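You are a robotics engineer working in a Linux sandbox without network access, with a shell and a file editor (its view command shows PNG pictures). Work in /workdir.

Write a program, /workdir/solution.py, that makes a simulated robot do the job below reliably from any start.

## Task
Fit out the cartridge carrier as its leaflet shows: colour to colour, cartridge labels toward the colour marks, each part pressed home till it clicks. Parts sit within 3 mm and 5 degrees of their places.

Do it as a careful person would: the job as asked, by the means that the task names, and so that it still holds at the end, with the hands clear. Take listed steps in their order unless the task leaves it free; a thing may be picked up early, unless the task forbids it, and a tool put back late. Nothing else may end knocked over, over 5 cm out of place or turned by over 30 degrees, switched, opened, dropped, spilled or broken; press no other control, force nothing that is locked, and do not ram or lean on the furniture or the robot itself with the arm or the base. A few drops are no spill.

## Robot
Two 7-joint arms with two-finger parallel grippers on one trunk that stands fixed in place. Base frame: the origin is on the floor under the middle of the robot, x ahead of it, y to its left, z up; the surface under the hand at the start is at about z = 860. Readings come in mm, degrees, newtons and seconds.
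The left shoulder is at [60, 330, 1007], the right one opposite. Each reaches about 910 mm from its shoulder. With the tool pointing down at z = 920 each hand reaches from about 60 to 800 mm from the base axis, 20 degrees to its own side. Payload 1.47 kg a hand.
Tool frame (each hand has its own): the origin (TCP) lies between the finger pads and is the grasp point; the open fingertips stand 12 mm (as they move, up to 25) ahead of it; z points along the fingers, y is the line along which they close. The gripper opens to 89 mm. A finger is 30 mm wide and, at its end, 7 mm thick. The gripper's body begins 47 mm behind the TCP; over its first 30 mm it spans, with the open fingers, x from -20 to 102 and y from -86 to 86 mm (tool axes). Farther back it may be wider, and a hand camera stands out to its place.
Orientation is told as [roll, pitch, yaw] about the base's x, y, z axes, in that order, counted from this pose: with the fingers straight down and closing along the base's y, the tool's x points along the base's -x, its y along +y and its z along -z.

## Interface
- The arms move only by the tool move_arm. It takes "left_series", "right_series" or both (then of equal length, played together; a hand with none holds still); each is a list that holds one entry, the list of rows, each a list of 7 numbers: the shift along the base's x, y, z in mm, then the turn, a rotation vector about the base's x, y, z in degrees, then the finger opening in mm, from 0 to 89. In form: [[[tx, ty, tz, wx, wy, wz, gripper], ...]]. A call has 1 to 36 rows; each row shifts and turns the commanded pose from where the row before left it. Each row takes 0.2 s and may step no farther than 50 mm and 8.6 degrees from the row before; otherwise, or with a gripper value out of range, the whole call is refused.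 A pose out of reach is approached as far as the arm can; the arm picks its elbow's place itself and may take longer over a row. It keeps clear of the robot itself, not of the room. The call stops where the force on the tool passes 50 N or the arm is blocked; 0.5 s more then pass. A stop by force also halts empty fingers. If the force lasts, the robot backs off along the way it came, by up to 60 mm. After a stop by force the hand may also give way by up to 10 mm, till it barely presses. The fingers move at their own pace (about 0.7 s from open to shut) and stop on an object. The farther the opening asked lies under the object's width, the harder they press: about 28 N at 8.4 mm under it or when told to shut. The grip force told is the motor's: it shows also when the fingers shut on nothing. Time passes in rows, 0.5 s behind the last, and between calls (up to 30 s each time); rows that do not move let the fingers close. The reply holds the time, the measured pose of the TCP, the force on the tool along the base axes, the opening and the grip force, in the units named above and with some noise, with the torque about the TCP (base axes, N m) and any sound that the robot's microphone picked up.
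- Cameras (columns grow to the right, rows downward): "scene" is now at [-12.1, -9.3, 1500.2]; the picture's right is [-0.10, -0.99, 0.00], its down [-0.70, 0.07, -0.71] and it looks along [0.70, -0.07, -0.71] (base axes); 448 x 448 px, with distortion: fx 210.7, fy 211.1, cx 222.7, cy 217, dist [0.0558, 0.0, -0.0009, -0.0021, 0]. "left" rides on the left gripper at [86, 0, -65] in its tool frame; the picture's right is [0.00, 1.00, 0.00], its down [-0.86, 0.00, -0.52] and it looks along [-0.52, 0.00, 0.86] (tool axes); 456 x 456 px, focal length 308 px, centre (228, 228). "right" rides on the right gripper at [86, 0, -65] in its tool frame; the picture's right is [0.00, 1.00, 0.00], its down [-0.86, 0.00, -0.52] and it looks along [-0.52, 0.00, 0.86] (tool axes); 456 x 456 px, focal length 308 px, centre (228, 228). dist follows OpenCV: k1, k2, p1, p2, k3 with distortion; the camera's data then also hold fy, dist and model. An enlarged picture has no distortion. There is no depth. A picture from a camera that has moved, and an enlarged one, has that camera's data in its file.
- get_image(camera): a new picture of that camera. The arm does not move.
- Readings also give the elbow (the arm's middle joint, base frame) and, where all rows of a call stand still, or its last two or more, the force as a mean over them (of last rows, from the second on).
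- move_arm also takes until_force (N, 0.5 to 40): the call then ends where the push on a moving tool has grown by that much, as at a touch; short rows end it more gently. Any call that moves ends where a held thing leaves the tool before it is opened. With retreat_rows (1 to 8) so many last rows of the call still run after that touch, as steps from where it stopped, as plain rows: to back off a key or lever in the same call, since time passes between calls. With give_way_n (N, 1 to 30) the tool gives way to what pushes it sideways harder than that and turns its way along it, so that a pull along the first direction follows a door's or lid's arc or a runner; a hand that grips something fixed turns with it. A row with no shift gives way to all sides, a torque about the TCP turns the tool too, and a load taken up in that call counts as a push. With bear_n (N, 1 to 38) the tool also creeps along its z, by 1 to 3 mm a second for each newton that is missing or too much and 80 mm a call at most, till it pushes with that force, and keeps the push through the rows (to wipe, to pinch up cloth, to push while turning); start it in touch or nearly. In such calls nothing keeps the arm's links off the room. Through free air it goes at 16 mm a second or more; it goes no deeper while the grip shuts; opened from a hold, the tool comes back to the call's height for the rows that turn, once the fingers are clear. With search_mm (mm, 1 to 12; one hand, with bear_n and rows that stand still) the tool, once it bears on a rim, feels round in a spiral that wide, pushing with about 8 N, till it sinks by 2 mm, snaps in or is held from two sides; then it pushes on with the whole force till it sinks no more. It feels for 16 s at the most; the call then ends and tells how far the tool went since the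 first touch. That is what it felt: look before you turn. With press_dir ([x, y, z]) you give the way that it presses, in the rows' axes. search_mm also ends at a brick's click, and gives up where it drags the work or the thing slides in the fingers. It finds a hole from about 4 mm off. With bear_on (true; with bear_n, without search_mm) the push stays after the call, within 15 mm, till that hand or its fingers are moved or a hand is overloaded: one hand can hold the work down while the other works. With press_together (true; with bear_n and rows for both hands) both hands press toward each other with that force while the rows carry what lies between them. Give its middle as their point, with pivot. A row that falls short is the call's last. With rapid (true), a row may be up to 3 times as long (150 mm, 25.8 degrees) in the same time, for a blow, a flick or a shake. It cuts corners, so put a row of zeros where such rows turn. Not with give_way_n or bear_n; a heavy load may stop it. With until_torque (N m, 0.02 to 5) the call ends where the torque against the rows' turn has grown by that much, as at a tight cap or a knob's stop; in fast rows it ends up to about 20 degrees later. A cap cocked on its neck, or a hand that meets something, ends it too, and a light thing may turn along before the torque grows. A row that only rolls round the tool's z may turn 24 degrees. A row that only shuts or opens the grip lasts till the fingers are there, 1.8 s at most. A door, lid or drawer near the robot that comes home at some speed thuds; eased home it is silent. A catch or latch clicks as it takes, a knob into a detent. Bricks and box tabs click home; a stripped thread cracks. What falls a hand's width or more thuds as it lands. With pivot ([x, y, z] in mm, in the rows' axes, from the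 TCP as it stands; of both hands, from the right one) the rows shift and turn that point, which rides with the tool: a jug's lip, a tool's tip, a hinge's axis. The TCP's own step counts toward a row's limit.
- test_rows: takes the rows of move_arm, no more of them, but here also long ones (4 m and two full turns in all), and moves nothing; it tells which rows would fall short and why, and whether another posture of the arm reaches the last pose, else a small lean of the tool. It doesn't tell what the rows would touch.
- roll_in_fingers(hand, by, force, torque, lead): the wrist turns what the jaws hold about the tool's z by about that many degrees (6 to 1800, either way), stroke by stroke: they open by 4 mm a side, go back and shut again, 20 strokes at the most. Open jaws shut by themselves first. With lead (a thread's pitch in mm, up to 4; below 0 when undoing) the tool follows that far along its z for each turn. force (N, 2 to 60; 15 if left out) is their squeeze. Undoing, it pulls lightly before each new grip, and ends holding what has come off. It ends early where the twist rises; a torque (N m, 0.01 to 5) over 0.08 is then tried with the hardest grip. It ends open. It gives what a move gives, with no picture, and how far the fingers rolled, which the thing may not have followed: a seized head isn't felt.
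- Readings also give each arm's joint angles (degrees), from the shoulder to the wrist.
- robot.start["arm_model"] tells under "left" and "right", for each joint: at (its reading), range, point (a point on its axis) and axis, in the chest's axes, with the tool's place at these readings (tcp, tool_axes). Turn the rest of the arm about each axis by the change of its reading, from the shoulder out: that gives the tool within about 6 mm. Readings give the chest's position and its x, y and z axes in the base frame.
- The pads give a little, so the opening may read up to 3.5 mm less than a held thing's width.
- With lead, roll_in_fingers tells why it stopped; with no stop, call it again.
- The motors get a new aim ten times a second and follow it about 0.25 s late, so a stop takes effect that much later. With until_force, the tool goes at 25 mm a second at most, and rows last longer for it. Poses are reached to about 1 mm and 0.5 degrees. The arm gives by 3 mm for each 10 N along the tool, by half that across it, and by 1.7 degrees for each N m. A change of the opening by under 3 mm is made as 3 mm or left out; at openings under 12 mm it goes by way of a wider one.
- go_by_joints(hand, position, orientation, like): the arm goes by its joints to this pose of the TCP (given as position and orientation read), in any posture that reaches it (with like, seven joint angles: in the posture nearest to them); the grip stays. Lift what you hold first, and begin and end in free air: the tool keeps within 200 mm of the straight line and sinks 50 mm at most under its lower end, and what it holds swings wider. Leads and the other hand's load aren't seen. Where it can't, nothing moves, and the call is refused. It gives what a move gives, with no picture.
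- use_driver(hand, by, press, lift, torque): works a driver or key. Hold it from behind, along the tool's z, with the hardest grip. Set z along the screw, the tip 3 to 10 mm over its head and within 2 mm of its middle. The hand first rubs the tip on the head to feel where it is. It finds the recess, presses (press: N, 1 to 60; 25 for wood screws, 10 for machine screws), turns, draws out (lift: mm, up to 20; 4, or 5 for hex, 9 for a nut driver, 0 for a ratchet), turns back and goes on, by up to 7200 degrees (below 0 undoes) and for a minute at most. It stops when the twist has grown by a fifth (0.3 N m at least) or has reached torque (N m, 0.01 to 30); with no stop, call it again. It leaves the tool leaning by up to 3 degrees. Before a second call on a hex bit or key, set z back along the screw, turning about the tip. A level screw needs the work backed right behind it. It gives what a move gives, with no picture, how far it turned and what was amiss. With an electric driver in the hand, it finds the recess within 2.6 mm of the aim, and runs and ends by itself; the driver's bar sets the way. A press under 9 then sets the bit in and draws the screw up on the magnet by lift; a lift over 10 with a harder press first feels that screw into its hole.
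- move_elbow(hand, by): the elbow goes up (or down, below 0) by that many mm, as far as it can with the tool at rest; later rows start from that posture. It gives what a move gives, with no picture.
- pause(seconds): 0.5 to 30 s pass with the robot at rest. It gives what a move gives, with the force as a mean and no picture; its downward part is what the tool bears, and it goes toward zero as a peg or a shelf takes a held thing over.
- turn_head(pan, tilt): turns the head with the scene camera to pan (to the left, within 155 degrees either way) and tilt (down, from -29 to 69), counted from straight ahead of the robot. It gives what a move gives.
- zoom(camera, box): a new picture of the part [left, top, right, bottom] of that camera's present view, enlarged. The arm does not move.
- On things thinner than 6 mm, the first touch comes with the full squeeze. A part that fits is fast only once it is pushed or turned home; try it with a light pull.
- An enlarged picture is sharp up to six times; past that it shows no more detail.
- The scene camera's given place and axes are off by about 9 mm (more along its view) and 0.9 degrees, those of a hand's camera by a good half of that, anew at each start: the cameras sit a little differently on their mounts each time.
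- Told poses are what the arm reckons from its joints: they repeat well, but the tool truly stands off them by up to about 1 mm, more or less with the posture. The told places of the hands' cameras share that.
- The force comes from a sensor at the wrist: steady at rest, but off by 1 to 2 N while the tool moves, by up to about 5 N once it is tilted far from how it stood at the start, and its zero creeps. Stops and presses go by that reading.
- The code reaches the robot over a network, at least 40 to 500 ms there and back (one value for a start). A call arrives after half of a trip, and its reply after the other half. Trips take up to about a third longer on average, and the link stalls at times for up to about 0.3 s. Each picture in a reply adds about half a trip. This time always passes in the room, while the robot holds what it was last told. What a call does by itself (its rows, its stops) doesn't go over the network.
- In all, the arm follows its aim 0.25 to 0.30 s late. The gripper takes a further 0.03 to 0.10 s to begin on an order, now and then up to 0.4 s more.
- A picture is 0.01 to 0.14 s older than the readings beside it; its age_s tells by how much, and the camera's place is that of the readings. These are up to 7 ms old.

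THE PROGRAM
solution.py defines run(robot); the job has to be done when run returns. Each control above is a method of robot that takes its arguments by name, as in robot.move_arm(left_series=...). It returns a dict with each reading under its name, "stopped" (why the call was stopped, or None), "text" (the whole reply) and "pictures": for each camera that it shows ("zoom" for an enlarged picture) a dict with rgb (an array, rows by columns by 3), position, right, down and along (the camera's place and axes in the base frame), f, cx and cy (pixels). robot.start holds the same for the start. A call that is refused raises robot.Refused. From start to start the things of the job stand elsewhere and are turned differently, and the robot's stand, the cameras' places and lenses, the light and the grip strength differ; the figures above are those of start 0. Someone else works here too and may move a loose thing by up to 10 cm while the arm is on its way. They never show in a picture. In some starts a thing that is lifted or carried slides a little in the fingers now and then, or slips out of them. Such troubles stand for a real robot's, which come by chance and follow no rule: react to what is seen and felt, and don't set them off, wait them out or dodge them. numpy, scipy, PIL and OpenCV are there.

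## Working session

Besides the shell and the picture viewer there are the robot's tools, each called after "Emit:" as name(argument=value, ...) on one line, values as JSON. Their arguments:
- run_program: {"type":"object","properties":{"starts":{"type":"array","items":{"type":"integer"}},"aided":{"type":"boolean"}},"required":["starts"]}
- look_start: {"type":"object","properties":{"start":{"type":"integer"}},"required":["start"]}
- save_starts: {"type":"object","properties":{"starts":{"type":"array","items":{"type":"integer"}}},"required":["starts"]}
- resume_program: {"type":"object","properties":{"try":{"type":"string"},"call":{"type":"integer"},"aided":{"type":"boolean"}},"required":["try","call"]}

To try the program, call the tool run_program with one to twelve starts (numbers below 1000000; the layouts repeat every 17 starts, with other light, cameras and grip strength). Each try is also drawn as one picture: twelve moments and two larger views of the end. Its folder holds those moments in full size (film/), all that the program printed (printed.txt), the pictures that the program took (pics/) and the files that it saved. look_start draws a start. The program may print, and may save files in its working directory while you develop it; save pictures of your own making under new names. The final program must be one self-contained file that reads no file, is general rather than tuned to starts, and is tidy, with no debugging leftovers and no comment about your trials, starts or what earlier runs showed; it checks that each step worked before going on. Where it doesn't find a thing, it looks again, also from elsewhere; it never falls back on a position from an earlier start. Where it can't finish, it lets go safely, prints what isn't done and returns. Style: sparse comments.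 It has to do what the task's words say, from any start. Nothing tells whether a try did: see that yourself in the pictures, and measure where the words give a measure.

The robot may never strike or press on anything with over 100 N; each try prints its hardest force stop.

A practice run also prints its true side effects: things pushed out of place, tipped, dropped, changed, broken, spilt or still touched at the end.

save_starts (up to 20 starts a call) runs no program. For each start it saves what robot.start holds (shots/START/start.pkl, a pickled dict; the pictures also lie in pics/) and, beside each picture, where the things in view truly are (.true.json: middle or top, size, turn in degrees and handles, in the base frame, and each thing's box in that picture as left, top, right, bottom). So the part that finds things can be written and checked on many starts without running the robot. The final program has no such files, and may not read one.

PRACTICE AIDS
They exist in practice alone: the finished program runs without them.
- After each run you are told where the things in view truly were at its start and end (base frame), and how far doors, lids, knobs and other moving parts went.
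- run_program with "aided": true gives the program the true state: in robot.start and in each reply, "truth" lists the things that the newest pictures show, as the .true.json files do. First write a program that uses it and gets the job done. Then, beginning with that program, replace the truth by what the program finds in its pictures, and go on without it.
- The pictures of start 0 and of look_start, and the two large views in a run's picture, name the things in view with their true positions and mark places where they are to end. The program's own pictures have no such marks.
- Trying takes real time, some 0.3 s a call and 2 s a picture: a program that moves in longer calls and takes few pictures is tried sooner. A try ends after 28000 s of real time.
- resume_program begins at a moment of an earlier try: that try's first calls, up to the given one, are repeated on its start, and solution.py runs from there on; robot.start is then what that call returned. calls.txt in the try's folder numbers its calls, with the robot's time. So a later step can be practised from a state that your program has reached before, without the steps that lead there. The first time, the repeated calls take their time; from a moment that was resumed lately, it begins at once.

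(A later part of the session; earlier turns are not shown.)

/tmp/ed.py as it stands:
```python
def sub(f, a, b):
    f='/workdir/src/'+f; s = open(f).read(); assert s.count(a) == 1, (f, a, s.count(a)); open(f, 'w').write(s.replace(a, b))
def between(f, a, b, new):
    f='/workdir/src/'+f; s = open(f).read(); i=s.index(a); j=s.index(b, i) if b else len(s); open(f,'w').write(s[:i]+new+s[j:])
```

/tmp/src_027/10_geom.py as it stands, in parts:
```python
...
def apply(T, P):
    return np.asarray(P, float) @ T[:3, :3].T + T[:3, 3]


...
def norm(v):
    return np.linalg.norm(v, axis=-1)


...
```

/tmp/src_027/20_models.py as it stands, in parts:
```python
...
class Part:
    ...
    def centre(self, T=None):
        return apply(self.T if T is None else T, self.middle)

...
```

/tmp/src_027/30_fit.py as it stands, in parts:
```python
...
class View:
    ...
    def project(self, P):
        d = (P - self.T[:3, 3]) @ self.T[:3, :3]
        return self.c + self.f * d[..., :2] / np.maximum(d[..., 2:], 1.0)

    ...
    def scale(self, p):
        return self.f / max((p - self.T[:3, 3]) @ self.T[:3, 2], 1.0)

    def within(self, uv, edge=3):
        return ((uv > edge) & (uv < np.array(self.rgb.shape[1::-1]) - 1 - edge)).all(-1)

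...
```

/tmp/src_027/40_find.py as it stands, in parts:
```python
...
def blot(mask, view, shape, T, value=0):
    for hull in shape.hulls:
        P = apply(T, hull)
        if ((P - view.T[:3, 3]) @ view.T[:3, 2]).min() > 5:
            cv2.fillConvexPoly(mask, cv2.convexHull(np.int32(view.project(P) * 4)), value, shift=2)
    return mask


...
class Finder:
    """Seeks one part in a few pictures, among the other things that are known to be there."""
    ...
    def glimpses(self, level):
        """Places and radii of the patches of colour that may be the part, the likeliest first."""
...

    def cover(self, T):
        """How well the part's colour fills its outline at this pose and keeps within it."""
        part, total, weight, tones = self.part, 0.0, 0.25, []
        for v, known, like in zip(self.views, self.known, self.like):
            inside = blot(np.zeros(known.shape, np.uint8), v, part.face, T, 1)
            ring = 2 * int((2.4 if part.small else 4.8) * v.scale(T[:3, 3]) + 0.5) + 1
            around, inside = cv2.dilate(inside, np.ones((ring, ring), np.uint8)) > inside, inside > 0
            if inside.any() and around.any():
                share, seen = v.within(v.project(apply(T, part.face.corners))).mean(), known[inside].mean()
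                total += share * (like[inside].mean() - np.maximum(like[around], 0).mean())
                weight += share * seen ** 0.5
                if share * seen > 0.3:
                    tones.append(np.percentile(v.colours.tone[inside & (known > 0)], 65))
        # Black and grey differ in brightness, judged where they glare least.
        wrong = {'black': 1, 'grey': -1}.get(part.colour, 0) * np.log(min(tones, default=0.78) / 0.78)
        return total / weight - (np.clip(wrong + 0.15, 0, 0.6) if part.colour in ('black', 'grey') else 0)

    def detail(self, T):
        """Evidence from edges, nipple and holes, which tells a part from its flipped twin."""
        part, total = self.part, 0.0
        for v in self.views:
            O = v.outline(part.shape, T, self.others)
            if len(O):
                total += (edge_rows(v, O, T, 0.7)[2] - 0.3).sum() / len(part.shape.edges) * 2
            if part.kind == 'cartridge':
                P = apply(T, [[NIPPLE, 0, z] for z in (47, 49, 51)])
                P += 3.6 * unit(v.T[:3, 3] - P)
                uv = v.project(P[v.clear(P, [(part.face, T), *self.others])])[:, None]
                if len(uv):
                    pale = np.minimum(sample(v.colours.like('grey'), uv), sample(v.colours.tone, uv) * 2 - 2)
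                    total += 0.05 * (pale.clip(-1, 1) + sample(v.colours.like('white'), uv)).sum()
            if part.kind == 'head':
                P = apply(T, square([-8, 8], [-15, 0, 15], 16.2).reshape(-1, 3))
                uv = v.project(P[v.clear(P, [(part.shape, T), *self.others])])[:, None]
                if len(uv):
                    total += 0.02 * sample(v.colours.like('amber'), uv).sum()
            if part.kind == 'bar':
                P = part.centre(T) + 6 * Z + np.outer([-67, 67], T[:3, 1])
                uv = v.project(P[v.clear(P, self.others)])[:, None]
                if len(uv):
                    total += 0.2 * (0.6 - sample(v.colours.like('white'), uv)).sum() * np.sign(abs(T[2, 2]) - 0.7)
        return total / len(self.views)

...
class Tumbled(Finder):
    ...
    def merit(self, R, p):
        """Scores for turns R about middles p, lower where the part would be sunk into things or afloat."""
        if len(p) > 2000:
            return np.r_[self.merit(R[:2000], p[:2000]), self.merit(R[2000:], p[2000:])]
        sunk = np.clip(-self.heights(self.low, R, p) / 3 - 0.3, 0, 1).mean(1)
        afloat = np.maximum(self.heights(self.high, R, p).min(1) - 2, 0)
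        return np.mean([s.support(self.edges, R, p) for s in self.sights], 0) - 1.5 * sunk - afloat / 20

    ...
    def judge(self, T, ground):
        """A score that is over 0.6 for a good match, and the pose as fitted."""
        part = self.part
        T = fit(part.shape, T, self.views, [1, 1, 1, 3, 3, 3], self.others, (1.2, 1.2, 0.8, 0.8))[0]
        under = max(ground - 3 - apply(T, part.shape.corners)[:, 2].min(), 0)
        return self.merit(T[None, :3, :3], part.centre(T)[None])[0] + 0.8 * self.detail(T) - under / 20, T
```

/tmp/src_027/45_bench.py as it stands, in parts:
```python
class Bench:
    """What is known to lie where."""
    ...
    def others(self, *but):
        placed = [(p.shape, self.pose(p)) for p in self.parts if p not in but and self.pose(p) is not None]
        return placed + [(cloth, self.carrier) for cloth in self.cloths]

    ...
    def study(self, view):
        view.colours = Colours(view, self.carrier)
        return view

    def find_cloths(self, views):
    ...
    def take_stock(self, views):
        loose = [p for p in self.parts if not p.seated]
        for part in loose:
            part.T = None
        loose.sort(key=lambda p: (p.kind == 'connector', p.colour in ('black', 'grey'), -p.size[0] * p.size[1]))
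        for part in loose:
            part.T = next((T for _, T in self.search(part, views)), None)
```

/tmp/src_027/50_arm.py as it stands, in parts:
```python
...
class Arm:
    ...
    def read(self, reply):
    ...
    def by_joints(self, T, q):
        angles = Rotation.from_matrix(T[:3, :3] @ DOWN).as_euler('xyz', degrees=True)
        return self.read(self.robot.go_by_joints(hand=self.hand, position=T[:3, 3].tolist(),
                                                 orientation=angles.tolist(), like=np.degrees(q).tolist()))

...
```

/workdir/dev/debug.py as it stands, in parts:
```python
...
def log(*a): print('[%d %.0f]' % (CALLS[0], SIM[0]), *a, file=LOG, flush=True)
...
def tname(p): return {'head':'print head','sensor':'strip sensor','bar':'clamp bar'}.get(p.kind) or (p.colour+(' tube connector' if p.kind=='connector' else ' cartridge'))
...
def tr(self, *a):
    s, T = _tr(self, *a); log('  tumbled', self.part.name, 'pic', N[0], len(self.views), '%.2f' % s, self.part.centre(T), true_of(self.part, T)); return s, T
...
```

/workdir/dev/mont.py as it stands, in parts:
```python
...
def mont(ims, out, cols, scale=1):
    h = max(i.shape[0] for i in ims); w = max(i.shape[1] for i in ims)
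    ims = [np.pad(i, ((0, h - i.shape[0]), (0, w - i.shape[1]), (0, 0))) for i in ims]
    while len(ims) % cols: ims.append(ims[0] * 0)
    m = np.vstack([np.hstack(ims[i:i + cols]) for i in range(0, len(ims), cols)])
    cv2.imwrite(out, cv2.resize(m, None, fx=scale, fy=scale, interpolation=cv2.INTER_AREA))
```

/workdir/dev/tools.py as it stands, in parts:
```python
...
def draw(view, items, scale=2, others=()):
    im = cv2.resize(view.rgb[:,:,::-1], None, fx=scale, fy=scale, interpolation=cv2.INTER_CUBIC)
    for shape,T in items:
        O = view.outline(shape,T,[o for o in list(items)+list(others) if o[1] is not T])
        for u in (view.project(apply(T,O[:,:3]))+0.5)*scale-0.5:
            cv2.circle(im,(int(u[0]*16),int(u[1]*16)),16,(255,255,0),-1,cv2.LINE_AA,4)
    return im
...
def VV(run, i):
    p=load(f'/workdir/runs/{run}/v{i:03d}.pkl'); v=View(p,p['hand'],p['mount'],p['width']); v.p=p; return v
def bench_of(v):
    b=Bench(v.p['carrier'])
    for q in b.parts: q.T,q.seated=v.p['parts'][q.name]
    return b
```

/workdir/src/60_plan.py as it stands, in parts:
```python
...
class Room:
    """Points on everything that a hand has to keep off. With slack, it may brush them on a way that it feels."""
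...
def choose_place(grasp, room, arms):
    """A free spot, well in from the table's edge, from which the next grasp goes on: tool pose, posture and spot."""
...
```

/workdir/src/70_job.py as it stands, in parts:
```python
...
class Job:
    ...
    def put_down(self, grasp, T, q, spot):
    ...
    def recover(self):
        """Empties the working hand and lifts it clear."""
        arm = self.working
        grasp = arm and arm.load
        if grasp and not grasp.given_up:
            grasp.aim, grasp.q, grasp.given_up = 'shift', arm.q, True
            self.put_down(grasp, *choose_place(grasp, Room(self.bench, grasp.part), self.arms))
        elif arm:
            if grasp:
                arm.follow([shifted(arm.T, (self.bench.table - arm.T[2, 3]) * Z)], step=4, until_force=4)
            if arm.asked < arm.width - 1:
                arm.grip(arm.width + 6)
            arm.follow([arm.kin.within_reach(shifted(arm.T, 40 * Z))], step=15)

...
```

```bash
cd /workdir; cp -r src /tmp/src_028; cat > /tmp/e.py <<'EOF'
exec(open('/tmp/ed.py').read())
between('40_find.py', '    def cover(self, T):', '    def detail(self, T):', '''    def misshaded(self, T):
        """How far the brightness at this pose, where it glares least, speaks for grey instead of black or back."""
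        part, tones = self.part, []
        for v, known in zip(self.views, self.known) if part.colour in ('black', 'grey') else ():
            inside = blot(np.zeros(known.shape, np.uint8), v, part.face, T, 1) > 0
            seen = inside & (known * v.colours.open > 0)
            if seen.sum() > 0.3 * inside.sum() / max(v.within(v.project(apply(T, part.face.corners))).mean(), 0.1):
                # From near by, a small part looks darker.
                tones.append(np.percentile(v.colours.tone[seen], 65) * v.scale(T[:3, 3]) ** (0.25 * part.small))
        if not tones:
            return 0
        wrong = np.log(min(tones) / 0.77) * (1 if part.colour == 'black' else -1)
        return np.clip(2.5 * wrong + 0.15, 0, 1) if part.small else np.clip(wrong + 0.15, 0, 0.6)

    def cover(self, T):
        """How well the part's colour fills its outline at this pose and keeps within it."""
        part, total, weight = self.part, 0.0, 0.25
        for v, known, like in zip(self.views, self.known, self.like):
            inside = blot(np.zeros(known.shape, np.uint8), v, part.face, T, 1)
            ring = 2 * int((2.4 if part.small else 4.8) * v.scale(T[:3, 3]) + 0.5) + 1
            around, inside = cv2.dilate(inside, np.ones((ring, ring), np.uint8)) > inside, inside > 0
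            if inside.any() and around.any():
                share = v.within(v.project(apply(T, part.face.corners))).mean()
                total += share * (like[inside].mean() - np.maximum(like[around], 0).mean())
                weight += share * known[inside].mean() ** 0.5
        return total / weight - self.misshaded(T)

''')
sub('40_find.py', '''        return self.merit(T[None, :3, :3], part.centre(T)[None])[0] + 0.8 * self.detail(T) - under / 20, T''',
'''        score = self.merit(T[None, :3, :3], part.centre(T)[None])[0] + 0.8 * self.detail(T)
        return score - under / 20 - self.misshaded(T), T''')
sub('70_job.py', '''            self.put_down(grasp, *choose_place(grasp, Room(self.bench, grasp.part), self.arms))
        elif arm:''', '''            self.put_down(grasp, *choose_place(grasp, Room(self.bench, grasp.part), self.arms))
            # It may have been taken for another part, so all of them are to be sought afresh.
            grasp.part.T = None
        elif arm:''')
EOF
python3 /tmp/e.py; sed -n '/def misshaded/,/def detail/p' src/40_find.py | head -5; cat dev/survey_test.py; cat dev/inspect_test.py; cat dev/tumall.sh; cat dev/t.sh
```

```text
    def misshaded(self, T):
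        """How far the brightness at this pose, where it glares least, speaks for grey instead of black or back."""
        part, tones = self.part, []
        for v, known in zip(self.views, self.known) if part.colour in ('black', 'grey') else ():
            inside = blot(np.zeros(known.shape, np.uint8), v, part.face, T, 1) > 0
import re
for run in sys.argv[1:]:
    txt=open(f'runs/{run}/log.txt').read(); i0=int(re.search(r'survey\n(?:.*by_joints.*\n)*.* pic (\d+)',txt)[1])
    vs=[VV(run,i) for i in range(i0,i0+10)]; B=Bench(vs[0].p['carrier']); tr={}
    for v in vs:
        th=v.p['truth']; th=th.get('things',th) if isinstance(th,dict) else th
        for t in th or []: tr[t['name']]=t
    if not tr: tr=truth(int(run.split('start')[1])%17)
    t1=time.time(); views=[B.study(v) for v in vs]; S={}; _s=Bench.search
    def search(s,p,v): S[p.name]=_s(s,p,v)
    B.search=lambda p,v: search(B,p,v)
    B.find_cloths(views); B.take_stock(views); o='%s %.0fs: '%(run,time.time()-t1)
    for p in B.parts:
        if p.T is None: o+=p.name+' NONE | '; continue
        c=apply(p.T,Z*p.size[2]/2); t=tr[tname(p)]; e=norm(c-t['centre']); tl=np.degrees(np.arccos(np.clip(p.T[2,2],-1,1)))-t.get('tilt',0)
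        if e>4 or abs(tl)>8 or S[p.name]<0.6: o+='%s%s %.2f e%.0f t%.0f | '%(p.colour[:3],p.kind[:3],S[p.name],e,tl)
    print(o)
import re
only=sys.argv[2] if len(sys.argv)>2 else ''
if 'nosnap' in sys.argv: Finder.snap=lambda s,T:T
rows=[]; seen=set()
for run in sorted(glob.glob('runs/'+sys.argv[1])):
    run=run[5:]; last=0; txt=open(f'runs/{run}/log.txt').read().splitlines()
    for n,l in enumerate(txt):
        m=re.search(r'inspect (\w+ \w+) True pic (\d+)',l)
        if not m or not re.search(only,m[1]): continue
        N=int(m[2]); vs=[VV(run,N-1),VV(run,N)]
        b=bench_of(vs[0]); part=next(p for p in b.parts if p.name==m[1]); p=part.centre()
        key=(run,m[1],*np.round(p/8))
        if key in seen: continue
        seen.add(key)
        th=vs[1].p['truth']
        if not th: continue
        th=th.get('things',th) if isinstance(th,dict) else th
        t=[t for t in th if t['name']==tname(part)]
        if not t: continue
        t=t[0]
        for v in vs: b.study(v)
        f=Finder(part,vs,b.around(p,part)); t0=time.time()
        s,T=f.recognise(p,20,b.levels(p,12))
        if T is None: print(run,N,part.name,'NONE'); continue
        e=np.array(t['centre'])-apply(T,Z*part.size[2]/2); tilt=np.degrees(np.arccos(np.clip(T[2,2],-1,1)))
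        rows.append((run,N,part.name,s,f.detail(T),e,tilt-t.get('tilt',0),time.time()-t0))
for run in sorted({r[0] for r in rows}):
    R=[r for r in rows if r[0]==run]; off=np.median([r[5] for r in R],0) if len(R)>4 else np.zeros(3)
    for r in R:
        if norm(r[5]-off)>2.2 or (abs(r[6])>4 and 'bar' not in r[2]) or r[3]<0.5 or r[4]<0: print(r[0],r[1],r[2],'s %.2f det %.2f'%r[3:5],r[5]-off,'%.0f'%r[6])
print(len(rows),'mean score %.3f det %.3f time %.2f'%tuple(np.mean([(r[3],r[4],r[7]) for r in rows],0)))
#!/bin/bash
cd /workdir; dev/t.sh dev/tum2.py $(seq 0 2 31) "$@" > /tmp/a.txt 2>&1 & dev/t.sh dev/tum2.py $(seq 1 2 31) "$@" > /tmp/b.txt 2>&1; wait; cat /tmp/a.txt /tmp/b.txt
#!/bin/bash
# run a dev script with all sources
cd /workdir; cat src/*.py dev/tools.py "$1" > /tmp/t_$$.py; shift; OMP_NUM_THREADS=1 OPENBLAS_NUM_THREADS=1 python3 /tmp/t_$$.py "$@"; rm /tmp/t_$$.py
```

```bash
cd /workdir; cat > /tmp/e.py <<'EOF'
exec(open('/tmp/ed.py').read())
sub('70_job.py', '''            grasp.aim, grasp.q, grasp.given_up = 'shift', arm.q, True
''', '''            refused, grasp.aim, grasp.q, grasp.given_up = grasp.aim == 'fit', 'shift', arm.q, True
''')
sub('70_job.py', '''            # It may have been taken for another part, so all of them are to be sought afresh.
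            grasp.part.T = None
''', '''            if refused:
                # It may have been mistaken for another part, so it is sought afresh.
                grasp.part.T = None
''')
EOF
python3 /tmp/e.py
cat > dev/survey_test.py <<'EOF'
import re, os
runs=sorted(glob.glob('/workdir/runs/02[02478]_*')+glob.glob('/workdir/runs/01[57]_*'))[int(sys.argv[1])::2]; n=0; low=[]
for run in map(os.path.basename,runs):
    try:
        txt=open(f'runs/{run}/log.txt').read(); i0=int(re.search(r'survey\n(?:.*by_joints.*\n)*.* pic (\d+)',txt)[1])
        vs=[VV(run,i) for i in range(i0,i0+10)]
    except Exception: continue
    B=Bench(vs[0].p['carrier']); tr={}
    for v in vs:
        th=v.p['truth']; th=th.get('things',th) if isinstance(th,dict) else th
        for t in th or []: tr[t['name']]=t
    if not tr: continue
    views=[B.study(v) for v in vs]; S={}; _s=Bench.search
    def search(p,v):
        r=S[p.name]=_s(B,p,v); return r
    B.search=search
    B.find_cloths(views); B.take_stock(views); o=''; n+=1
    for p in B.parts:
        if p.T is None: o+=p.name+' NONE | '; continue
        if tname(p) not in tr: continue
        c=apply(p.T,Z*p.size[2]/2); t=tr[tname(p)]; e=norm(c-t['centre']); r=S[p.name]
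        rival=max([s for s,T in r if norm(p.centre(T)-p.centre())>15],default=0)
        if e>6 or (p.colour in ('black','grey') and (r[0][0]<0.45 or r[0][0]-rival<0.25)): o+='%s%s %.2f/%.2f e%.0f | '%(p.colour[:3],p.kind[:3],r[0][0],rival,e)
    if o: print(run,o,flush=True)
print(n,'runs')
EOF
(timeout 570 dev/t.sh dev/survey_test.py 0 & timeout 570 dev/t.sh dev/survey_test.py 1; wait) 2>&1 | tail -50
```

```text
015_start13 blacon 0.22/0.00 e1 | 
015_start14 blacon 0.41/0.00 e2 | 
015_start5 blacar 0.33/0.24 e1 | 
017_start5 blacar 0.30/0.00 e1 | 
017_start7 pincon 0.68/0.00 e7 | 
020_start27 whibar 0.84/0.00 e12 | 
020_start29 blacon 0.38/0.00 e1 | 
020_start28 ambhea 0.65/0.00 e8 | grecar 0.89/0.00 e6 | yelcar 0.97/0.00 e6 | blacon 0.69/0.00 e6 | 
020_start30 blacon 0.36/0.00 e1 | 
020_start33 grecon 0.39/0.00 e8 | 
022_start34 blacon 0.72/0.00 e86 | grey connector NONE | 
022_start50 grecon 0.38/0.32 e12 | 
024_start75 blacon 0.42/0.00 e3 | 
```

```bash
cd /workdir; cat > /tmp/s1.py <<'EOF'
import re
run=sys.argv[1]
txt=open(f'runs/{run}/log.txt').read(); i0=int(re.search(r'survey\n(?:.*by_joints.*\n)*.* pic (\d+)',txt)[1])
vs=[VV(run,i) for i in range(i0,i0+10)]; B=Bench(vs[0].p['carrier']); tr={}
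for v in vs:
    th=v.p['truth']; th=th.get('things',th) if isinstance(th,dict) else th
    for t in th or []:
        if 'connector' in t['name'] and t['name'][:4] in ('blac','grey'): tr[t['name']]=t['centre']
print(i0,tr)
views=[B.study(v) for v in vs]; _s=Bench.search; _m=Finder.misshaded
def search(p,v):
    r=_s(B,p,v)
    if p.kind=='connector' and p.colour in ('black','grey'): print(p.name,[(round(s,2),np.int32(p.centre(T)).tolist()) for s,T in r], [np.int32(q).tolist() for q,_ in Finder(p,v,B.others(p)).glimpses(B.table+3)])
    return r
B.search=search; B.find_cloths(views); B.take_stock(views)
ims=[]
for name,c in tr.items():
    for v in sorted(vs,key=lambda v:-v.scale(np.array(c))*v.within(v.project(np.array(c))))[:3]:
        u=np.int32(v.project(np.array(c))); im=cv2.copyMakeBorder(v.rgb[:,:,::-1],50,50,50,50,0)[u[1]:u[1]+100,u[0]:u[0]+100]; ims.append(cv2.resize(im,(250,250)))
mont(ims,'/workdir/m%s.png'%sys.argv[2],6)
EOF
dev/t.sh /tmp/s1.py 022_start34 0 & dev/t.sh /tmp/s1.py 022_start50 1; wait; python3 -c "
import cv2,numpy as np
cv2.imwrite('/workdir/m.png',np.vstack([cv2.imread('/workdir/m%d.png'%i) for i in (0,1)]))"
```

```text
9 {'black tube connector': [440.0, -191.0, 872.0], 'grey tube connector': [632.0, -342.0, 872.0]}
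black connector [(np.float64(0.74), [440, -190, 871])] [[440, -193, 869], [636, -344, 869], [661, -284, 869], [520, -229, 869], [703, 547, 869]]
grey connector [(np.float64(0.38), [643, -346, 872]), (np.float64(0.32), [682, 540, 865])] [[634, -343, 869], [680, 542, 869]]
9 {'black tube connector': [640.0, -317.0, 872.0], 'grey tube connector': [689.0, -388.0, 872.0]}
black connector [(np.float64(0.72), [689, -387, 871])] [[692, -388, 869], [643, -316, 869], [618, 520, 869], [765, 489, 869], [712, -87, 869]]
grey connector [] [[618, 520, 869], [647, -318, 869], [764, 491, 869]]
```

View /workdir/m.png

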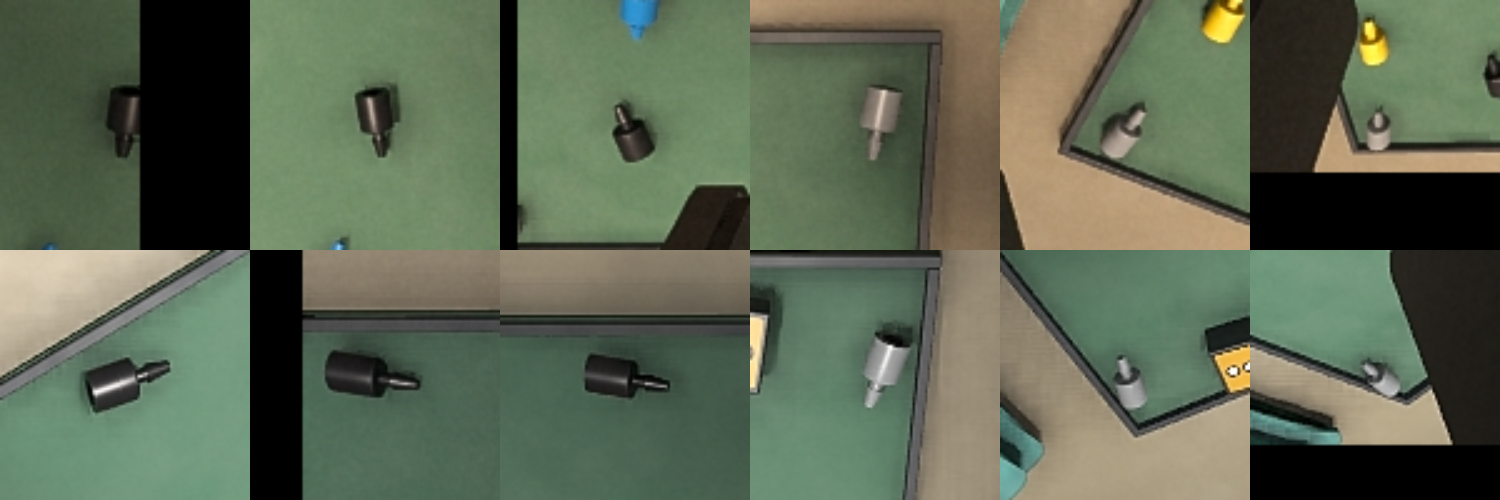

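```bash
cd /workdir; cat > /tmp/s2.py <<'EOF'
_m=Finder.misshaded
def m(s,T):
    r=_m(s,T); part=s.part
    if part.name=='black connector' and norm(part.centre(T)[:2]-[689,-388])<15:
        o=[]
        for v,known in zip(s.views,s.known):
            inside = blot(np.zeros(known.shape, np.uint8), v, part.face, T, 1) > 0
            seen = inside & (known * v.colours.open > 0)
            o.append((inside.sum(),seen.sum(),round(v.scale(T[:3,3]),2),np.percentile(v.colours.tone[seen],65).round(2) if seen.any() else None,np.percentile(v.colours.tone[inside],65).round(2)))
        print(np.int32(part.centre(T)),T[:3,2],round(r,2),round(s.detail(T),2),[tuple(map(str,x)) for x in o])
    return r
Finder.misshaded=m
EOF
cat /tmp/s1.py >> /tmp/s2.py; dev/t.sh /tmp/s2.py 022_start34 0
```

```text
9 {'black tube connector': [640.0, -317.0, 872.0], 'grey tube connector': [689.0, -388.0, 872.0]}Traceback (most recent call last):
  File "/tmp/t_11158.py", line 2036, in <module>
    B.search=search; B.find_cloths(views); B.take_stock(views)
                                           ~~~~~~~~~~~~^^^^^^^
  File "/tmp/t_11158.py", line 1031, in take_stock
    part.T = next((T for _, T in self.search(part, views)), None)
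                                 ~~~~~~~~~~~^^^^^^^^^^^^^
  File "/tmp/t_11158.py", line 2033, in search
    r=_s(B,p,v)
  File "/tmp/t_11158.py", line 1020, in search
    score, T = finder(part, use, self.around(p, part)).recognise(p, radius, self.levels(p, 12))
               ~~~~~~~~~~~~~~~~~~~~~~~~~~~~~~~~~~~~~~~~~~~~~~~~~^^^^^^^^^^^^^^^^^^^^^^^^^^^^^^^
  File "/tmp/t_11158.py", line 790, in recognise
    return max((self.settle(T) for _, T in guesses), key=first, default=(-1.0, None))
  File "/tmp/t_11158.py", line 790, in <genexpr>
    return max((self.settle(T) for _, T in guesses), key=first, default=(-1.0, None))
                ~~~~~~~~~~~^^^
  File "/tmp/t_11158.py", line 779, in settle
    return self.cover(T) + 0.8 * detail, T
           ~~~~~~~~~~^^^
  File "/tmp/t_11158.py", line 728, in cover
    return total / weight - self.misshaded(T)
                            ~~~~~~~~~~~~~~^^^
  File "/tmp/t_11158.py", line 2012, in m
    r=_m(s,T); part=s.part
  File "/tmp/t_11158.py", line 2012, in m
    r=_m(s,T); part=s.part
  File "/tmp/t_11158.py", line 2012, in m
    r=_m(s,T); part=s.part
  [Previous line repeated 989 more times]
RecursionError: maximum recursion depth exceeded
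```

```bash
cd /workdir; sed -i 's/_s=Bench.search; _m=Finder.misshaded/_s=Bench.search/' /tmp/s2.py; dev/t.sh /tmp/s2.py 022_start34 0 2>&1 | tail -8
```

```text
9 {'black tube connector': [640.0, -317.0, 872.0], 'grey tube connector': [689.0, -388.0, 872.0]}
[ 695 -388  877] [0.   0.15 0.99] 0.37 -0.03 [('237', '165', '0.9', '1.02', '1.12'), ('176', '79', '0.69', '0.92', '1.15'), ('207', '207', '1.1', '1.36', '1.36')]
[ 689 -387  871] [-0.99  0.17  0.  ] 0.0 0.21 [('232', '193', '0.9', '1.02', '1.15'), ('144', '69', '0.69', '0.77', '1.06'), ('342', '342', '1.13', '1.27', '1.27')]
[ 701 -389  871] [ 0.99 -0.09  0.11] 0.03 0.14 [('243', '167', '0.91', '1.02', '1.12'), ('150', '64', '0.7', '0.8', '1.05'), ('368', '368', '1.12', '1.22', '1.22')]
[ 698 -388  876] [0.94 0.26 0.22] 0.8 0.04 [('255', '158', '0.93', '1.02', '1.11'), ('164', '44', '0.71', '0.99', '1.12'), ('386', '386', '1.13', '1.22', '1.22')]
black connector [(np.float64(0.72), [689, -387, 871])] [[692, -388, 869], [643, -316, 869], [618, 520, 869], [765, 489, 869], [712, -87, 869]]
grey connector [] [[618, 520, 869], [647, -318, 869], [764, 491, 869]]
```

```bash
cd /workdir; cat > /tmp/e.py <<'EOF'
exec(open('/tmp/ed.py').read())
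between('40_find.py', '    def misshaded(self, T):', '    def cover(self, T):', '''    def misshaded(self, T):
        """How far the brightness at this pose speaks for grey in place of black, or the other way round."""
        part, rows = self.part, []
        for v, known in zip(self.views, self.known) if part.colour in ('black', 'grey') else ():
            inside = blot(np.zeros(known.shape, np.uint8), v, part.face, T, 1) > 0
            seen = inside & (known * v.colours.open > 0)
            if seen.sum() * v.within(v.project(apply(T, part.face.corners))).mean() > 0.3 * inside.sum():
                rows.append((np.percentile(v.colours.tone[seen], 65), v.scale(T[:3, 3]), seen.sum()))
        if not rows:
            return 0
        tones, scales, areas = np.array(rows).T
        # Flat faces are judged where they glare least; a round part looks darker from near by.
        tone = np.average(tones * scales ** 0.25, weights=areas) if part.small else tones.min()
        wrong = np.log(tone / 0.8) * (1 if part.colour == 'black' else -1)
        return np.clip(2.5 * wrong + 0.15, 0, 1) if part.small else np.clip(wrong + 0.15, 0, 0.6)

''')
EOF
python3 /tmp/e.py; sed -i 's/^runs=sorted(\(.*\))\[int/runs=sorted(\1)[::-1][int/' dev/survey_test.py
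(dev/t.sh dev/survey_test.py 0 > /tmp/a.txt 2>&1 & dev/t.sh dev/survey_test.py 1 > /tmp/b.txt 2>&1; wait; cat /tmp/a.txt /tmp/b.txt)
```

```text
Still running in the background as job /tmp/bash_jobs.1000/d2c2630e6251 (pid 11196).
```

```bash
cat /tmp/a.txt /tmp/b.txt
```

```text
027_start81 blacon 0.26/0.24 e303 | 
024_start75 blacon 0.42/0.00 e3 | 
020_start29 blacon 0.38/0.00 e1 | 
020_start27 whibar 0.84/0.00 e12 | 
017_start5 blacar 0.34/0.00 e1 | 
015_start13 black connector NONE | 
27 runs
024_start76 blacon 0.42/0.22 e1 | 
020_start30 blacon 0.36/0.00 e1 | 
020_start28 ambhea 0.65/0.00 e8 | grecar 0.89/0.00 e6 | yelcar 0.97/0.00 e6 | blacon 0.69/0.00 e6 | 
017_start7 pincon 0.68/0.00 e7 | 
015_start5 blacar 0.37/0.24 e1 | 
015_start14 blacon 0.41/0.00 e2 | 
27 runs
```

```bash
cd /workdir; cat > /tmp/s2.py <<'EOF'
_st=Finder.settle
def st(s,T):
    r,T=_st(s,T); part=s.part
    if part.name=='black connector' and norm(part.centre(T)-tr['black tube connector'])<5:
        o=[]
        for v,known,like in zip(s.views,s.known,s.like):
            inside = blot(np.zeros(known.shape, np.uint8), v, part.face, T, 1) > 0
            if inside.any(): o.append('n%d k%.2f l%.2f t%.2f'%(inside.sum(),known[inside].mean(),like[inside].mean(),np.percentile(v.colours.tone[inside],65)))
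        print(sys.argv[1],'%.2f cover %.2f sh %.2f det %.2f'%(r,s.cover(T),s.misshaded(T),s.detail(T)),o)
    return r,T
Finder.settle=st
EOF
cat /tmp/s1.py >> /tmp/s2.py;  dev/t.sh /tmp/s2.py 027_start81 0 & dev/t.sh /tmp/s2.py 015_start13 1; wait;  dev/t.sh /tmp/s2.py 020_start30 5 ; python3 -c "
import cv2,numpy as np
cv2.imwrite('/workdir/m.png',np.vstack([cv2.imread('/workdir/m%d.png'%i) for i in (0,1,5)]))"
```

```text
9 {'black tube connector': [683.0, -320.0, 866.0], 'grey tube connector': [544.0, -232.0, 872.0]}
015_start13 0.14 cover -0.00 sh 0.18 det 0.17 ['n214 k0.85 l-0.12 t0.93', 'n460 k1.00 l0.57 t0.71']
black connector [] [[543, -230, 869], [682, -323, 869], [658, -27, 869], [579, 576, 869], [273, 533, 869], [723, 543, 869]]
grey connector [(np.float64(0.8), [544, -232, 871])] [[543, -230, 869], [734, 549, 869], [681, -324, 869], [579, 576, 869], [270, 535, 869]]
9 {'black tube connector': [682.0, -320.0, 866.0], 'grey tube connector': [544.0, -233.0, 872.0]}
027_start81 0.24 cover 0.20 sh 0.00 det 0.05 ['n203 k0.75 l-0.03 t0.85', 'n223 k0.77 l0.12 t0.61', 'n427 k1.00 l0.58 t0.63']
black connector [(np.float64(0.26), [661, -17, 868]), (np.float64(0.24), [682, -319, 866])] [[683, -322, 869], [543, -230, 869], [658, -26, 869], [561, 568, 869], [718, 543, 869]]
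grey connector [(np.float64(0.72), [544, -231, 872])] [[539, -229, 869], [561, 568, 869], [680, -324, 869], [697, 539, 869], [728, 539, 869]]
9 {'black tube connector': [682.0, -320.0, 866.0], 'grey tube connector': [544.0, -233.0, 872.0]}
020_start30 0.36 cover 0.28 sh 0.00 det 0.11 ['n212 k0.71 l0.05 t0.79', 'n254 k0.74 l0.24 t0.60', 'n489 k0.98 l0.60 t0.57']
black connector [(np.float64(0.36), [680, -320, 866])] [[542, -231, 869], [681, -323, 869], [657, -25, 869], [711, 538, 869], [575, 576, 869]]
grey connector [(np.float64(0.8), [542, -232, 872])] [[542, -231, 869], [722, 537, 869], [575, 576, 869]]
```

View /workdir/m.png

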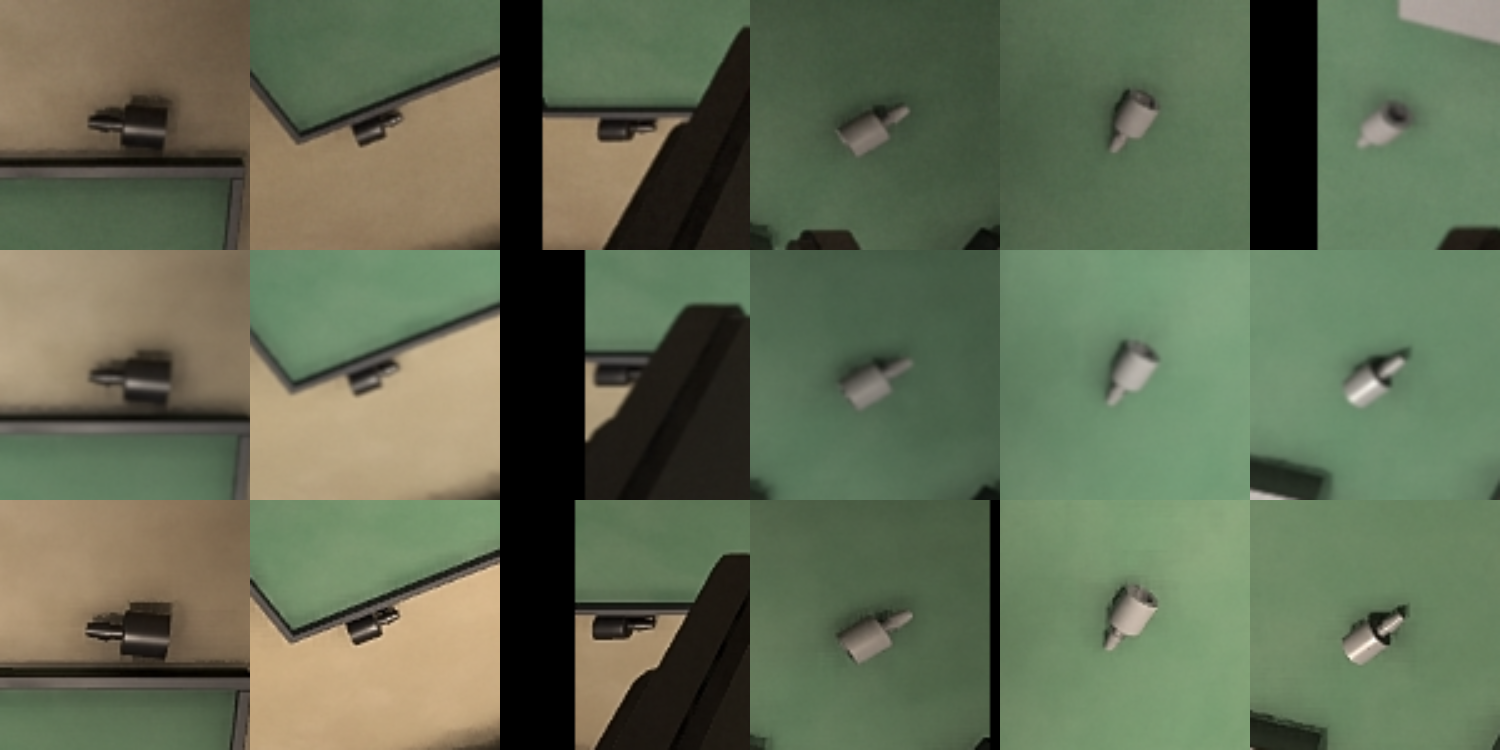

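```bash
cd /workdir; cat > /tmp/e.py <<'EOF'
exec(open('/tmp/ed.py').read())
sub('40_find.py', "np.log(tone / 0.8)", "np.log(tone / 0.81)")
sub('40_find.py', "np.clip(2.5 * wrong + 0.15, 0, 1)", "np.clip(2.5 * wrong + 0.08, 0, 1)")
EOF
python3 /tmp/e.py; cat > /tmp/s3.py <<'EOF'
import re
for run in sys.argv[1:]:
    txt=open(f'runs/{run}/log.txt').read(); i0=int(re.search(r'survey\n(?:.*by_joints.*\n)*.* pic (\d+)',txt)[1])
    vs=[VV(run,i) for i in range(i0,i0+10)]; B=Bench(vs[0].p['carrier'])
    views=[B.study(v) for v in vs]; B.find_cloths(views); B.take_stock(views)
    for p in B.parts[7:9]:
        print(run,p.name,[(f.__name__,[(round(float(s),2),np.int32(p.centre(T)).tolist()) for s,T in B.search(p,views,f)]) for f in (Finder,Tumbled)])
EOF
dev/t.sh /tmp/s3.py 027_start81 028_start84 & dev/t.sh /tmp/s3.py 015_start13 022_start34; wait; grep -E 'locate black conn|inspect black conn|search.*black conn' runs/027_start81/log.txt | cut -c1-140 | head
```

```text
015_start13 black connector [('Finder', [(0.24, [682, -320, 867])]), ('Tumbled', [(0.46, [680, -324, 866])])]
015_start13 grey connector [('Finder', [(0.8, [544, -232, 871])]), ('Tumbled', [(0.85, [544, -232, 871])])]
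022_start34 black connector [('Finder', [(0.75, [641, -316, 871])]), ('Tumbled', [(0.87, [641, -316, 870])])]
022_start34 grey connector [('Finder', [(0.75, [689, -387, 871])]), ('Tumbled', [(0.79, [690, -388, 870])])]
027_start81 black connector [('Finder', [(0.26, [661, -17, 868]), (0.24, [682, -319, 866])]), ('Tumbled', [(0.51, [677, -324, 870])])]
027_start81 grey connector [('Finder', [(0.72, [544, -231, 872])]), ('Tumbled', [(0.86, [544, -232, 872])])]
028_start84 black connector [('Finder', [(0.47, [439, -191, 873])]), ('Tumbled', [(0.65, [439, -191, 872]), (0.33, [601, -82, 909])])]
028_start84 grey connector [('Finder', [(0.67, [632, -343, 871])]), ('Tumbled', [(0.45, [634, -342, 879])])]
[49 136]   search Finder black connector 0.26 [661 -17 868] 0.24 [ 682 -319  866] 0.22 [ 544 -232  872]
[503 1257] locate black connector
[506 1262]   inspect black connector False pic 113 [661.3 -17.4 868.5] [0.3, 0.9, 0.2] 
[512 1277]   search Finder black connector 0.61 [ 682 -331  863]
[516 1292]   inspect black connector True pic 118 [ 682.2 -319.7  866.5] [0.1, 1.0, -0.1] true-est [-0.2 -0.3 -0.5] tilt 94/93
[522 1324] locate black connector
[527 1335]   inspect black connector True pic 120 [ 681.7 -302.8  866.5] [0.0, 1.0, -0.1] true-est [ 0.3 -0.2 -0.5] tilt 94/93
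[541 1364] locate black connector
[546 1373]   inspect black connector True pic 124 [ 607.3 -289.7  872.5] [0.0, 1.0, -0.1] true-est [ 0.7 -0.3 -0.5] tilt 94/93
[561 1407] locate black connector
```

```bash
cd /workdir; cat > dev/cross.py <<'EOF'
import re, os
rows=[]; seen=set()
for run in sorted(glob.glob('runs/02[2478]_*'))[int(sys.argv[1])::2]:
    run=run[5:]
    for l in open(f'runs/{run}/log.txt').read().splitlines():
        m=re.search(r'inspect ((?:black|grey) c\w+) True pic (\d+).*true-est \[(.*?)\]',l)
        if not m or norm(np.array(m[3].split(),float))>4: continue
        N=int(m[2]); vs=[VV(run,N-1),VV(run,N)]
        b=bench_of(VV(run,N+1)) if os.path.exists(f'runs/{run}/v{N+1:03d}.pkl') else None
        if b is None: continue
        part=next(p for p in b.parts if p.name==m[1])
        if part.T is None: continue
        p=part.centre(); key=(run,m[1],*np.round(p/8))
        if key in seen: continue
        seen.add(key)
        for v in vs: b.study(v)
        twin=(connector if part.small else cartridge)({'black':'grey','grey':'black'}[part.colour])
        rows.append((run,N,part.name,Finder(part,vs,b.around(p,part)).misshaded(part.T),Finder(twin,vs,b.around(p,part)).misshaded(part.T),np.int32(p).tolist()))
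for name in ('black connector','grey connector','black cartridge','grey cartridge'):
    R=[r for r in rows if r[2]==name]
    print(name,len(R),'own',np.percentile([r[3] for r in R],[50,90,100]),'twin',np.percentile([r[4] for r in R],[0,10,50]),[(r[0],r[1],round(float(r[3]),2),round(float(r[4]),2),r[5]) for r in R if r[3]>0.25 or (r[4]<0.3 and 'conn' in name)][:6])
EOF
(timeout 570 dev/t.sh dev/cross.py 0 & timeout 570 dev/t.sh dev/cross.py 1; wait) 2>&1 | tail -20 | cut -c1-480
```

```text
black connector 48 own [0. 0. 1.] twin [0.   0.72 1.  ] [('024_start66', 151, 0.0, 0.21, [635, -9, 879]), ('027_start80', 119, 1.0, 0.0, [690, -179, 866]), ('028_start86', 102, 1.0, 0.0, [649, -183, 872])]
grey connector 43 own [0. 0. 0.] twin [0.54 0.89 1.  ] []
black cartridge 38 own [0. 0. 0.] twin [0.35 0.5  0.6 ] []
grey cartridge 37 own [0.   0.14 0.6 ] twin [0.   0.18 0.29] [('027_start82', 79, 0.6, 0.0, [566, -95, 891])]
black connector 49 own [0. 0. 1.] twin [0.   0.78 1.  ] [('022_start46', 96, 1.0, 0.0, [691, -179, 866]), ('027_start81', 118, 1.0, 0.0, [682, -303, 866])]
grey connector 47 own [0. 0. 0.] twin [0.69 1.   1.  ] []
black cartridge 39 own [0. 0. 0.] twin [0.33 0.47 0.6 ] []
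grey cartridge 37 own [0.   0.14 0.22] twin [0.1  0.18 0.31] []
```

```bash
cd /workdir; grep -E 'grey cartridge' runs/027_start82/log.txt | grep -E 'pic (7[6-9]|8[0-3]) ' | cut -c1-170; timeout 560 dev/tumall.sh | cut -c1-150 | tail -40
```

```text
[312 794]   tumbled grey cartridge pic 76 3 1.15 [566.6 -95.2 891.1] true-est [-0.3 -1.  -0.1] tilt 90/90
[318 827]   tumbled grey cartridge pic 79 3 1.02 [566.3 -95.1 892.4] true-est [ 0.1 -1.1 -1.4] tilt 90/90
[318 827]   inspect grey cartridge True pic 79 [566.3 -95.1 891.7] [-0.3, -0.9, -0.0] true-est [ 0.1 -1.1 -0.7] tilt 90/90
[338 890]   inspect grey cartridge True pic 83 [ 515.7 -337.2  888.7] [0.0, -0.0, 1.0] true-est [ 0.3 -0.8 -0.7] tilt 0/0
0 nector s 0.43 e68.9 125/0 BAD | 2 nector i 1.34 | 4 nector i 1.24 | 6 r head i 1.11 | 8 r head i 0.76 | 10 r head i 0.85 | 12 sensor i 1.29 | 14 r h
1 nector i 1.33 | 3 nector s 0.45 e6.0 142/111 BAD | 5 r head s 0.91 | 7 r head s 1.02 | 9 r head s 1.04 | 11 sensor s 0.88 | 13 tridge s 1.03 | 15 se
```

```bash
cd /workdir; cat /tmp/a.txt /tmp/b.txt | tr '|' '\n' | grep BAD; cat /tmp/a.txt /tmp/b.txt | tr '|' '\n' | grep -c .; cat > /tmp/s4.py <<'EOF'
vs=[VV('027_start82',i) for i in (77,78,79)]; b=bench_of(VV('027_start82',80)); part=b.parts[3]; p=part.centre()
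for v in vs: b.study(v)
for F in (Finder,Tumbled):
    f=F(part,vs,b.around(p,part)); print(F.__name__,f.misshaded(part.T))
    for v,known in zip(vs,f.known):
        inside=blot(np.zeros(known.shape,np.uint8),v,part.face,part.T,1)>0; seen=inside&(known*v.colours.open>0); print(inside.sum(),seen.sum(),np.percentile(v.colours.tone[seen],65) if seen.any() else None)
mont([draw(v,[(part.shape,part.T)],1) for v in vs],'/workdir/m.png',3)
EOF
dev/t.sh /tmp/s4.py
```

```text
0 nector s 0.43 e68.9 125/0 BAD 
 14 r head s 0.25 e33.3 107/90 BAD 
 20 r head s 0.70 e1.1 80/102 BAD 
 3 nector s 0.45 e6.0 142/111 BAD 
 21 r head i 0.54 e6.2 145/102 BAD 
 27 sensor s 0.58 e11.1 148/36 BAD 
 31 te bar s 1.34 e1.0 176/4 BAD 
34
Finder 0.6
13251 12815 0.7909651
18596 8490 0.34726062
18442 9702 1.0111687
Tumbled 0.17378042719286502
13251 12815 0.7909651
18596 16514 1.213151
18442 9857 1.0111432
```

View /workdir/m.png

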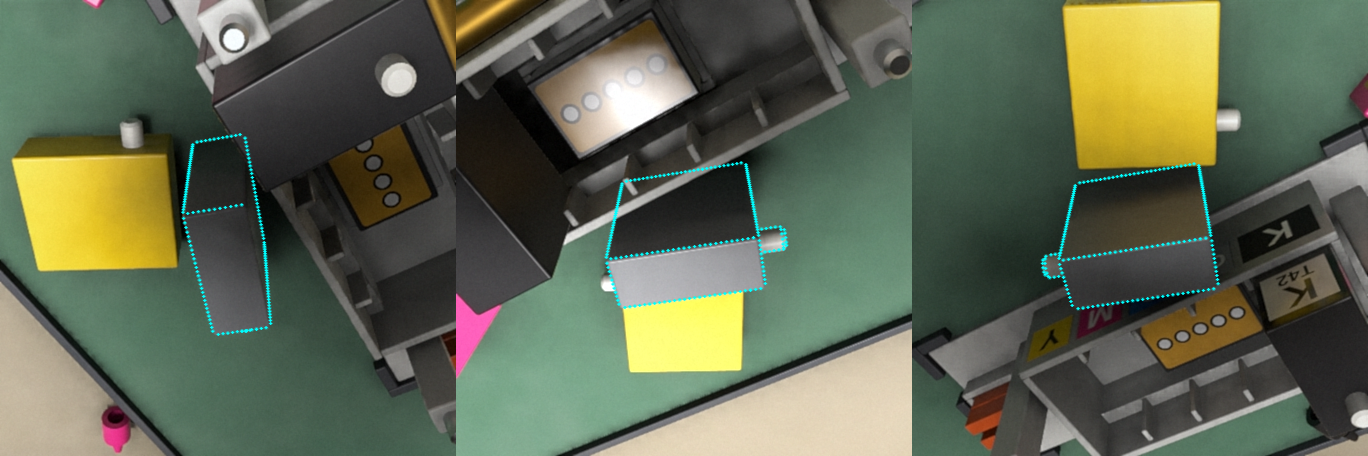

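```bash
cd /workdir; cat > /tmp/e.py <<'EOF'
exec(open('/tmp/ed.py').read())
sub('40_find.py', "return score - under / 20 - self.misshaded(T), T", "return score - under / 20 - self.misshaded(T) * part.small, T")
EOF
python3 /tmp/e.py; cat /tmp/src_028/*.py dev/tools.py dev/tum2.py > /tmp/old.py; (OMP_NUM_THREADS=1 python3 /tmp/old.py 0 3 & dev/t.sh dev/tum2.py 0 3; wait); awk 'length>120' src/*.py; python3 -m pyflakes --version 2>/dev/null; dev/build.sh final
```

```text
0 nector s 0.43 e68.9 125/0 BAD | 0 nector s 0.43 e68.9 125/0 BAD | 3 nector s 0.45 e6.0 142/111 BAD | 3 nector s 0.45 e6.0 142/111 BAD | 0 of 2 11s
0 of 2 10s
1983 solution.py
```

```bash
cd /workdir; python3 - <<'EOF'
import ast,re,collections
s=open('solution.py').read(); t=ast.parse(s)
words=collections.Counter(re.findall(r'[A-Za-z_]\w*',s))
names=set()
for n in ast.walk(t):
    if isinstance(n,(ast.FunctionDef,ast.ClassDef)): names.add(n.name)
    if isinstance(n,ast.Name) and isinstance(n.ctx,ast.Store): names.add(n.id)
    if isinstance(n,ast.Attribute) and isinstance(n.ctx,ast.Store): names.add(n.attr)
    if isinstance(n,ast.alias): names.add(n.asname or n.name)
print([n for n in names if words[n]<2])
for f in ast.walk(t):
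    if isinstance(f,ast.FunctionDef):
        st={n.id for n in ast.walk(f) if isinstance(n,ast.Name) and isinstance(n.ctx,ast.Store)}|{a.arg for a in f.args.args}
        ld={n.id for n in ast.walk(f) if isinstance(n,ast.Name) and isinstance(n.ctx,ast.Load)}
        u=st-ld-{'_','self'}
        if u: print(f.name,u)
EOF
sed -n 1,30p solution.py; grep -n '#' solution.py | grep -v -- '-----' | cut -c1-150; grep -n 'print(\|open(' solution.py
```

```text
[]
"""Fits out the cartridge carrier: print head, strip sensor, cartridges, tube connectors, clamp bar.

The parts are found with the hand cameras, stood up where they lie flat, aimed by sight and pressed till they click.
Lengths are in mm, angles in degrees, and poses are 4 x 4 matrices in the base frame."""
import copy
from contextlib import suppress
from functools import cached_property, lru_cache
from itertools import permutations

import cv2
import numpy as np
from scipy.optimize import least_squares
from scipy.spatial.transform import Rotation

X, Y, Z = np.eye(3)
DOWN = np.diag([-1.0, 1.0, -1.0])
CORNERS = np.array(list(np.ndindex(2, 2, 2)), bool)


# ---------------------------------------------------------------- geometry

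def frame(R=None, p=(0, 0, 0)):
    T = np.eye(4)
    if R is not None:
        T[:3, :3] = R
    T[:3, 3] = p
    return T


def inverse(T):
235:# Carrier axes: from the middle of its underside, x away from the colour marks, y toward the black slot.
255:# Parts have the carrier's axes when seated, and their origin in the middle of their underside.
474:    # One picture tells distance poorly, so only a clear change of it counts.
714:        # Flat faces are judged where they glare least; a round part looks darker from near by.
1215:# How each kind of part is held to be fitted: the camera's side, the width, and where the fingertips' middle lies.
1389:            # Upside down, the bar is taken by one end and turned end over end.
1392:            # On its side, it is taken by its upper edges and tipped over onto its underside.
1509:# Means of shoving a part a certain way with the tool in the axes R. Each gives poses, with stroke and opening.
1555:    # A part that cannot slide anywhere may still tip.
1581:# Heights over the seat at which each kind of part is aimed, is lowered by feel, and has entered.
1593:    # ---- moving
1648:    # ---- finding things
1759:    # ---- handling
1909:            # The bar looks the same upside down, but clicks only the right way up.
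1940:                # It may have been mistaken for another part, so it is sought afresh.
1978:            print('The hands could not be withdrawn:', self.trouble)
1979:        print(f'Not fitted: {", ".join(missing)} ({reason}).' if missing else 'Every part clicked home.')
```

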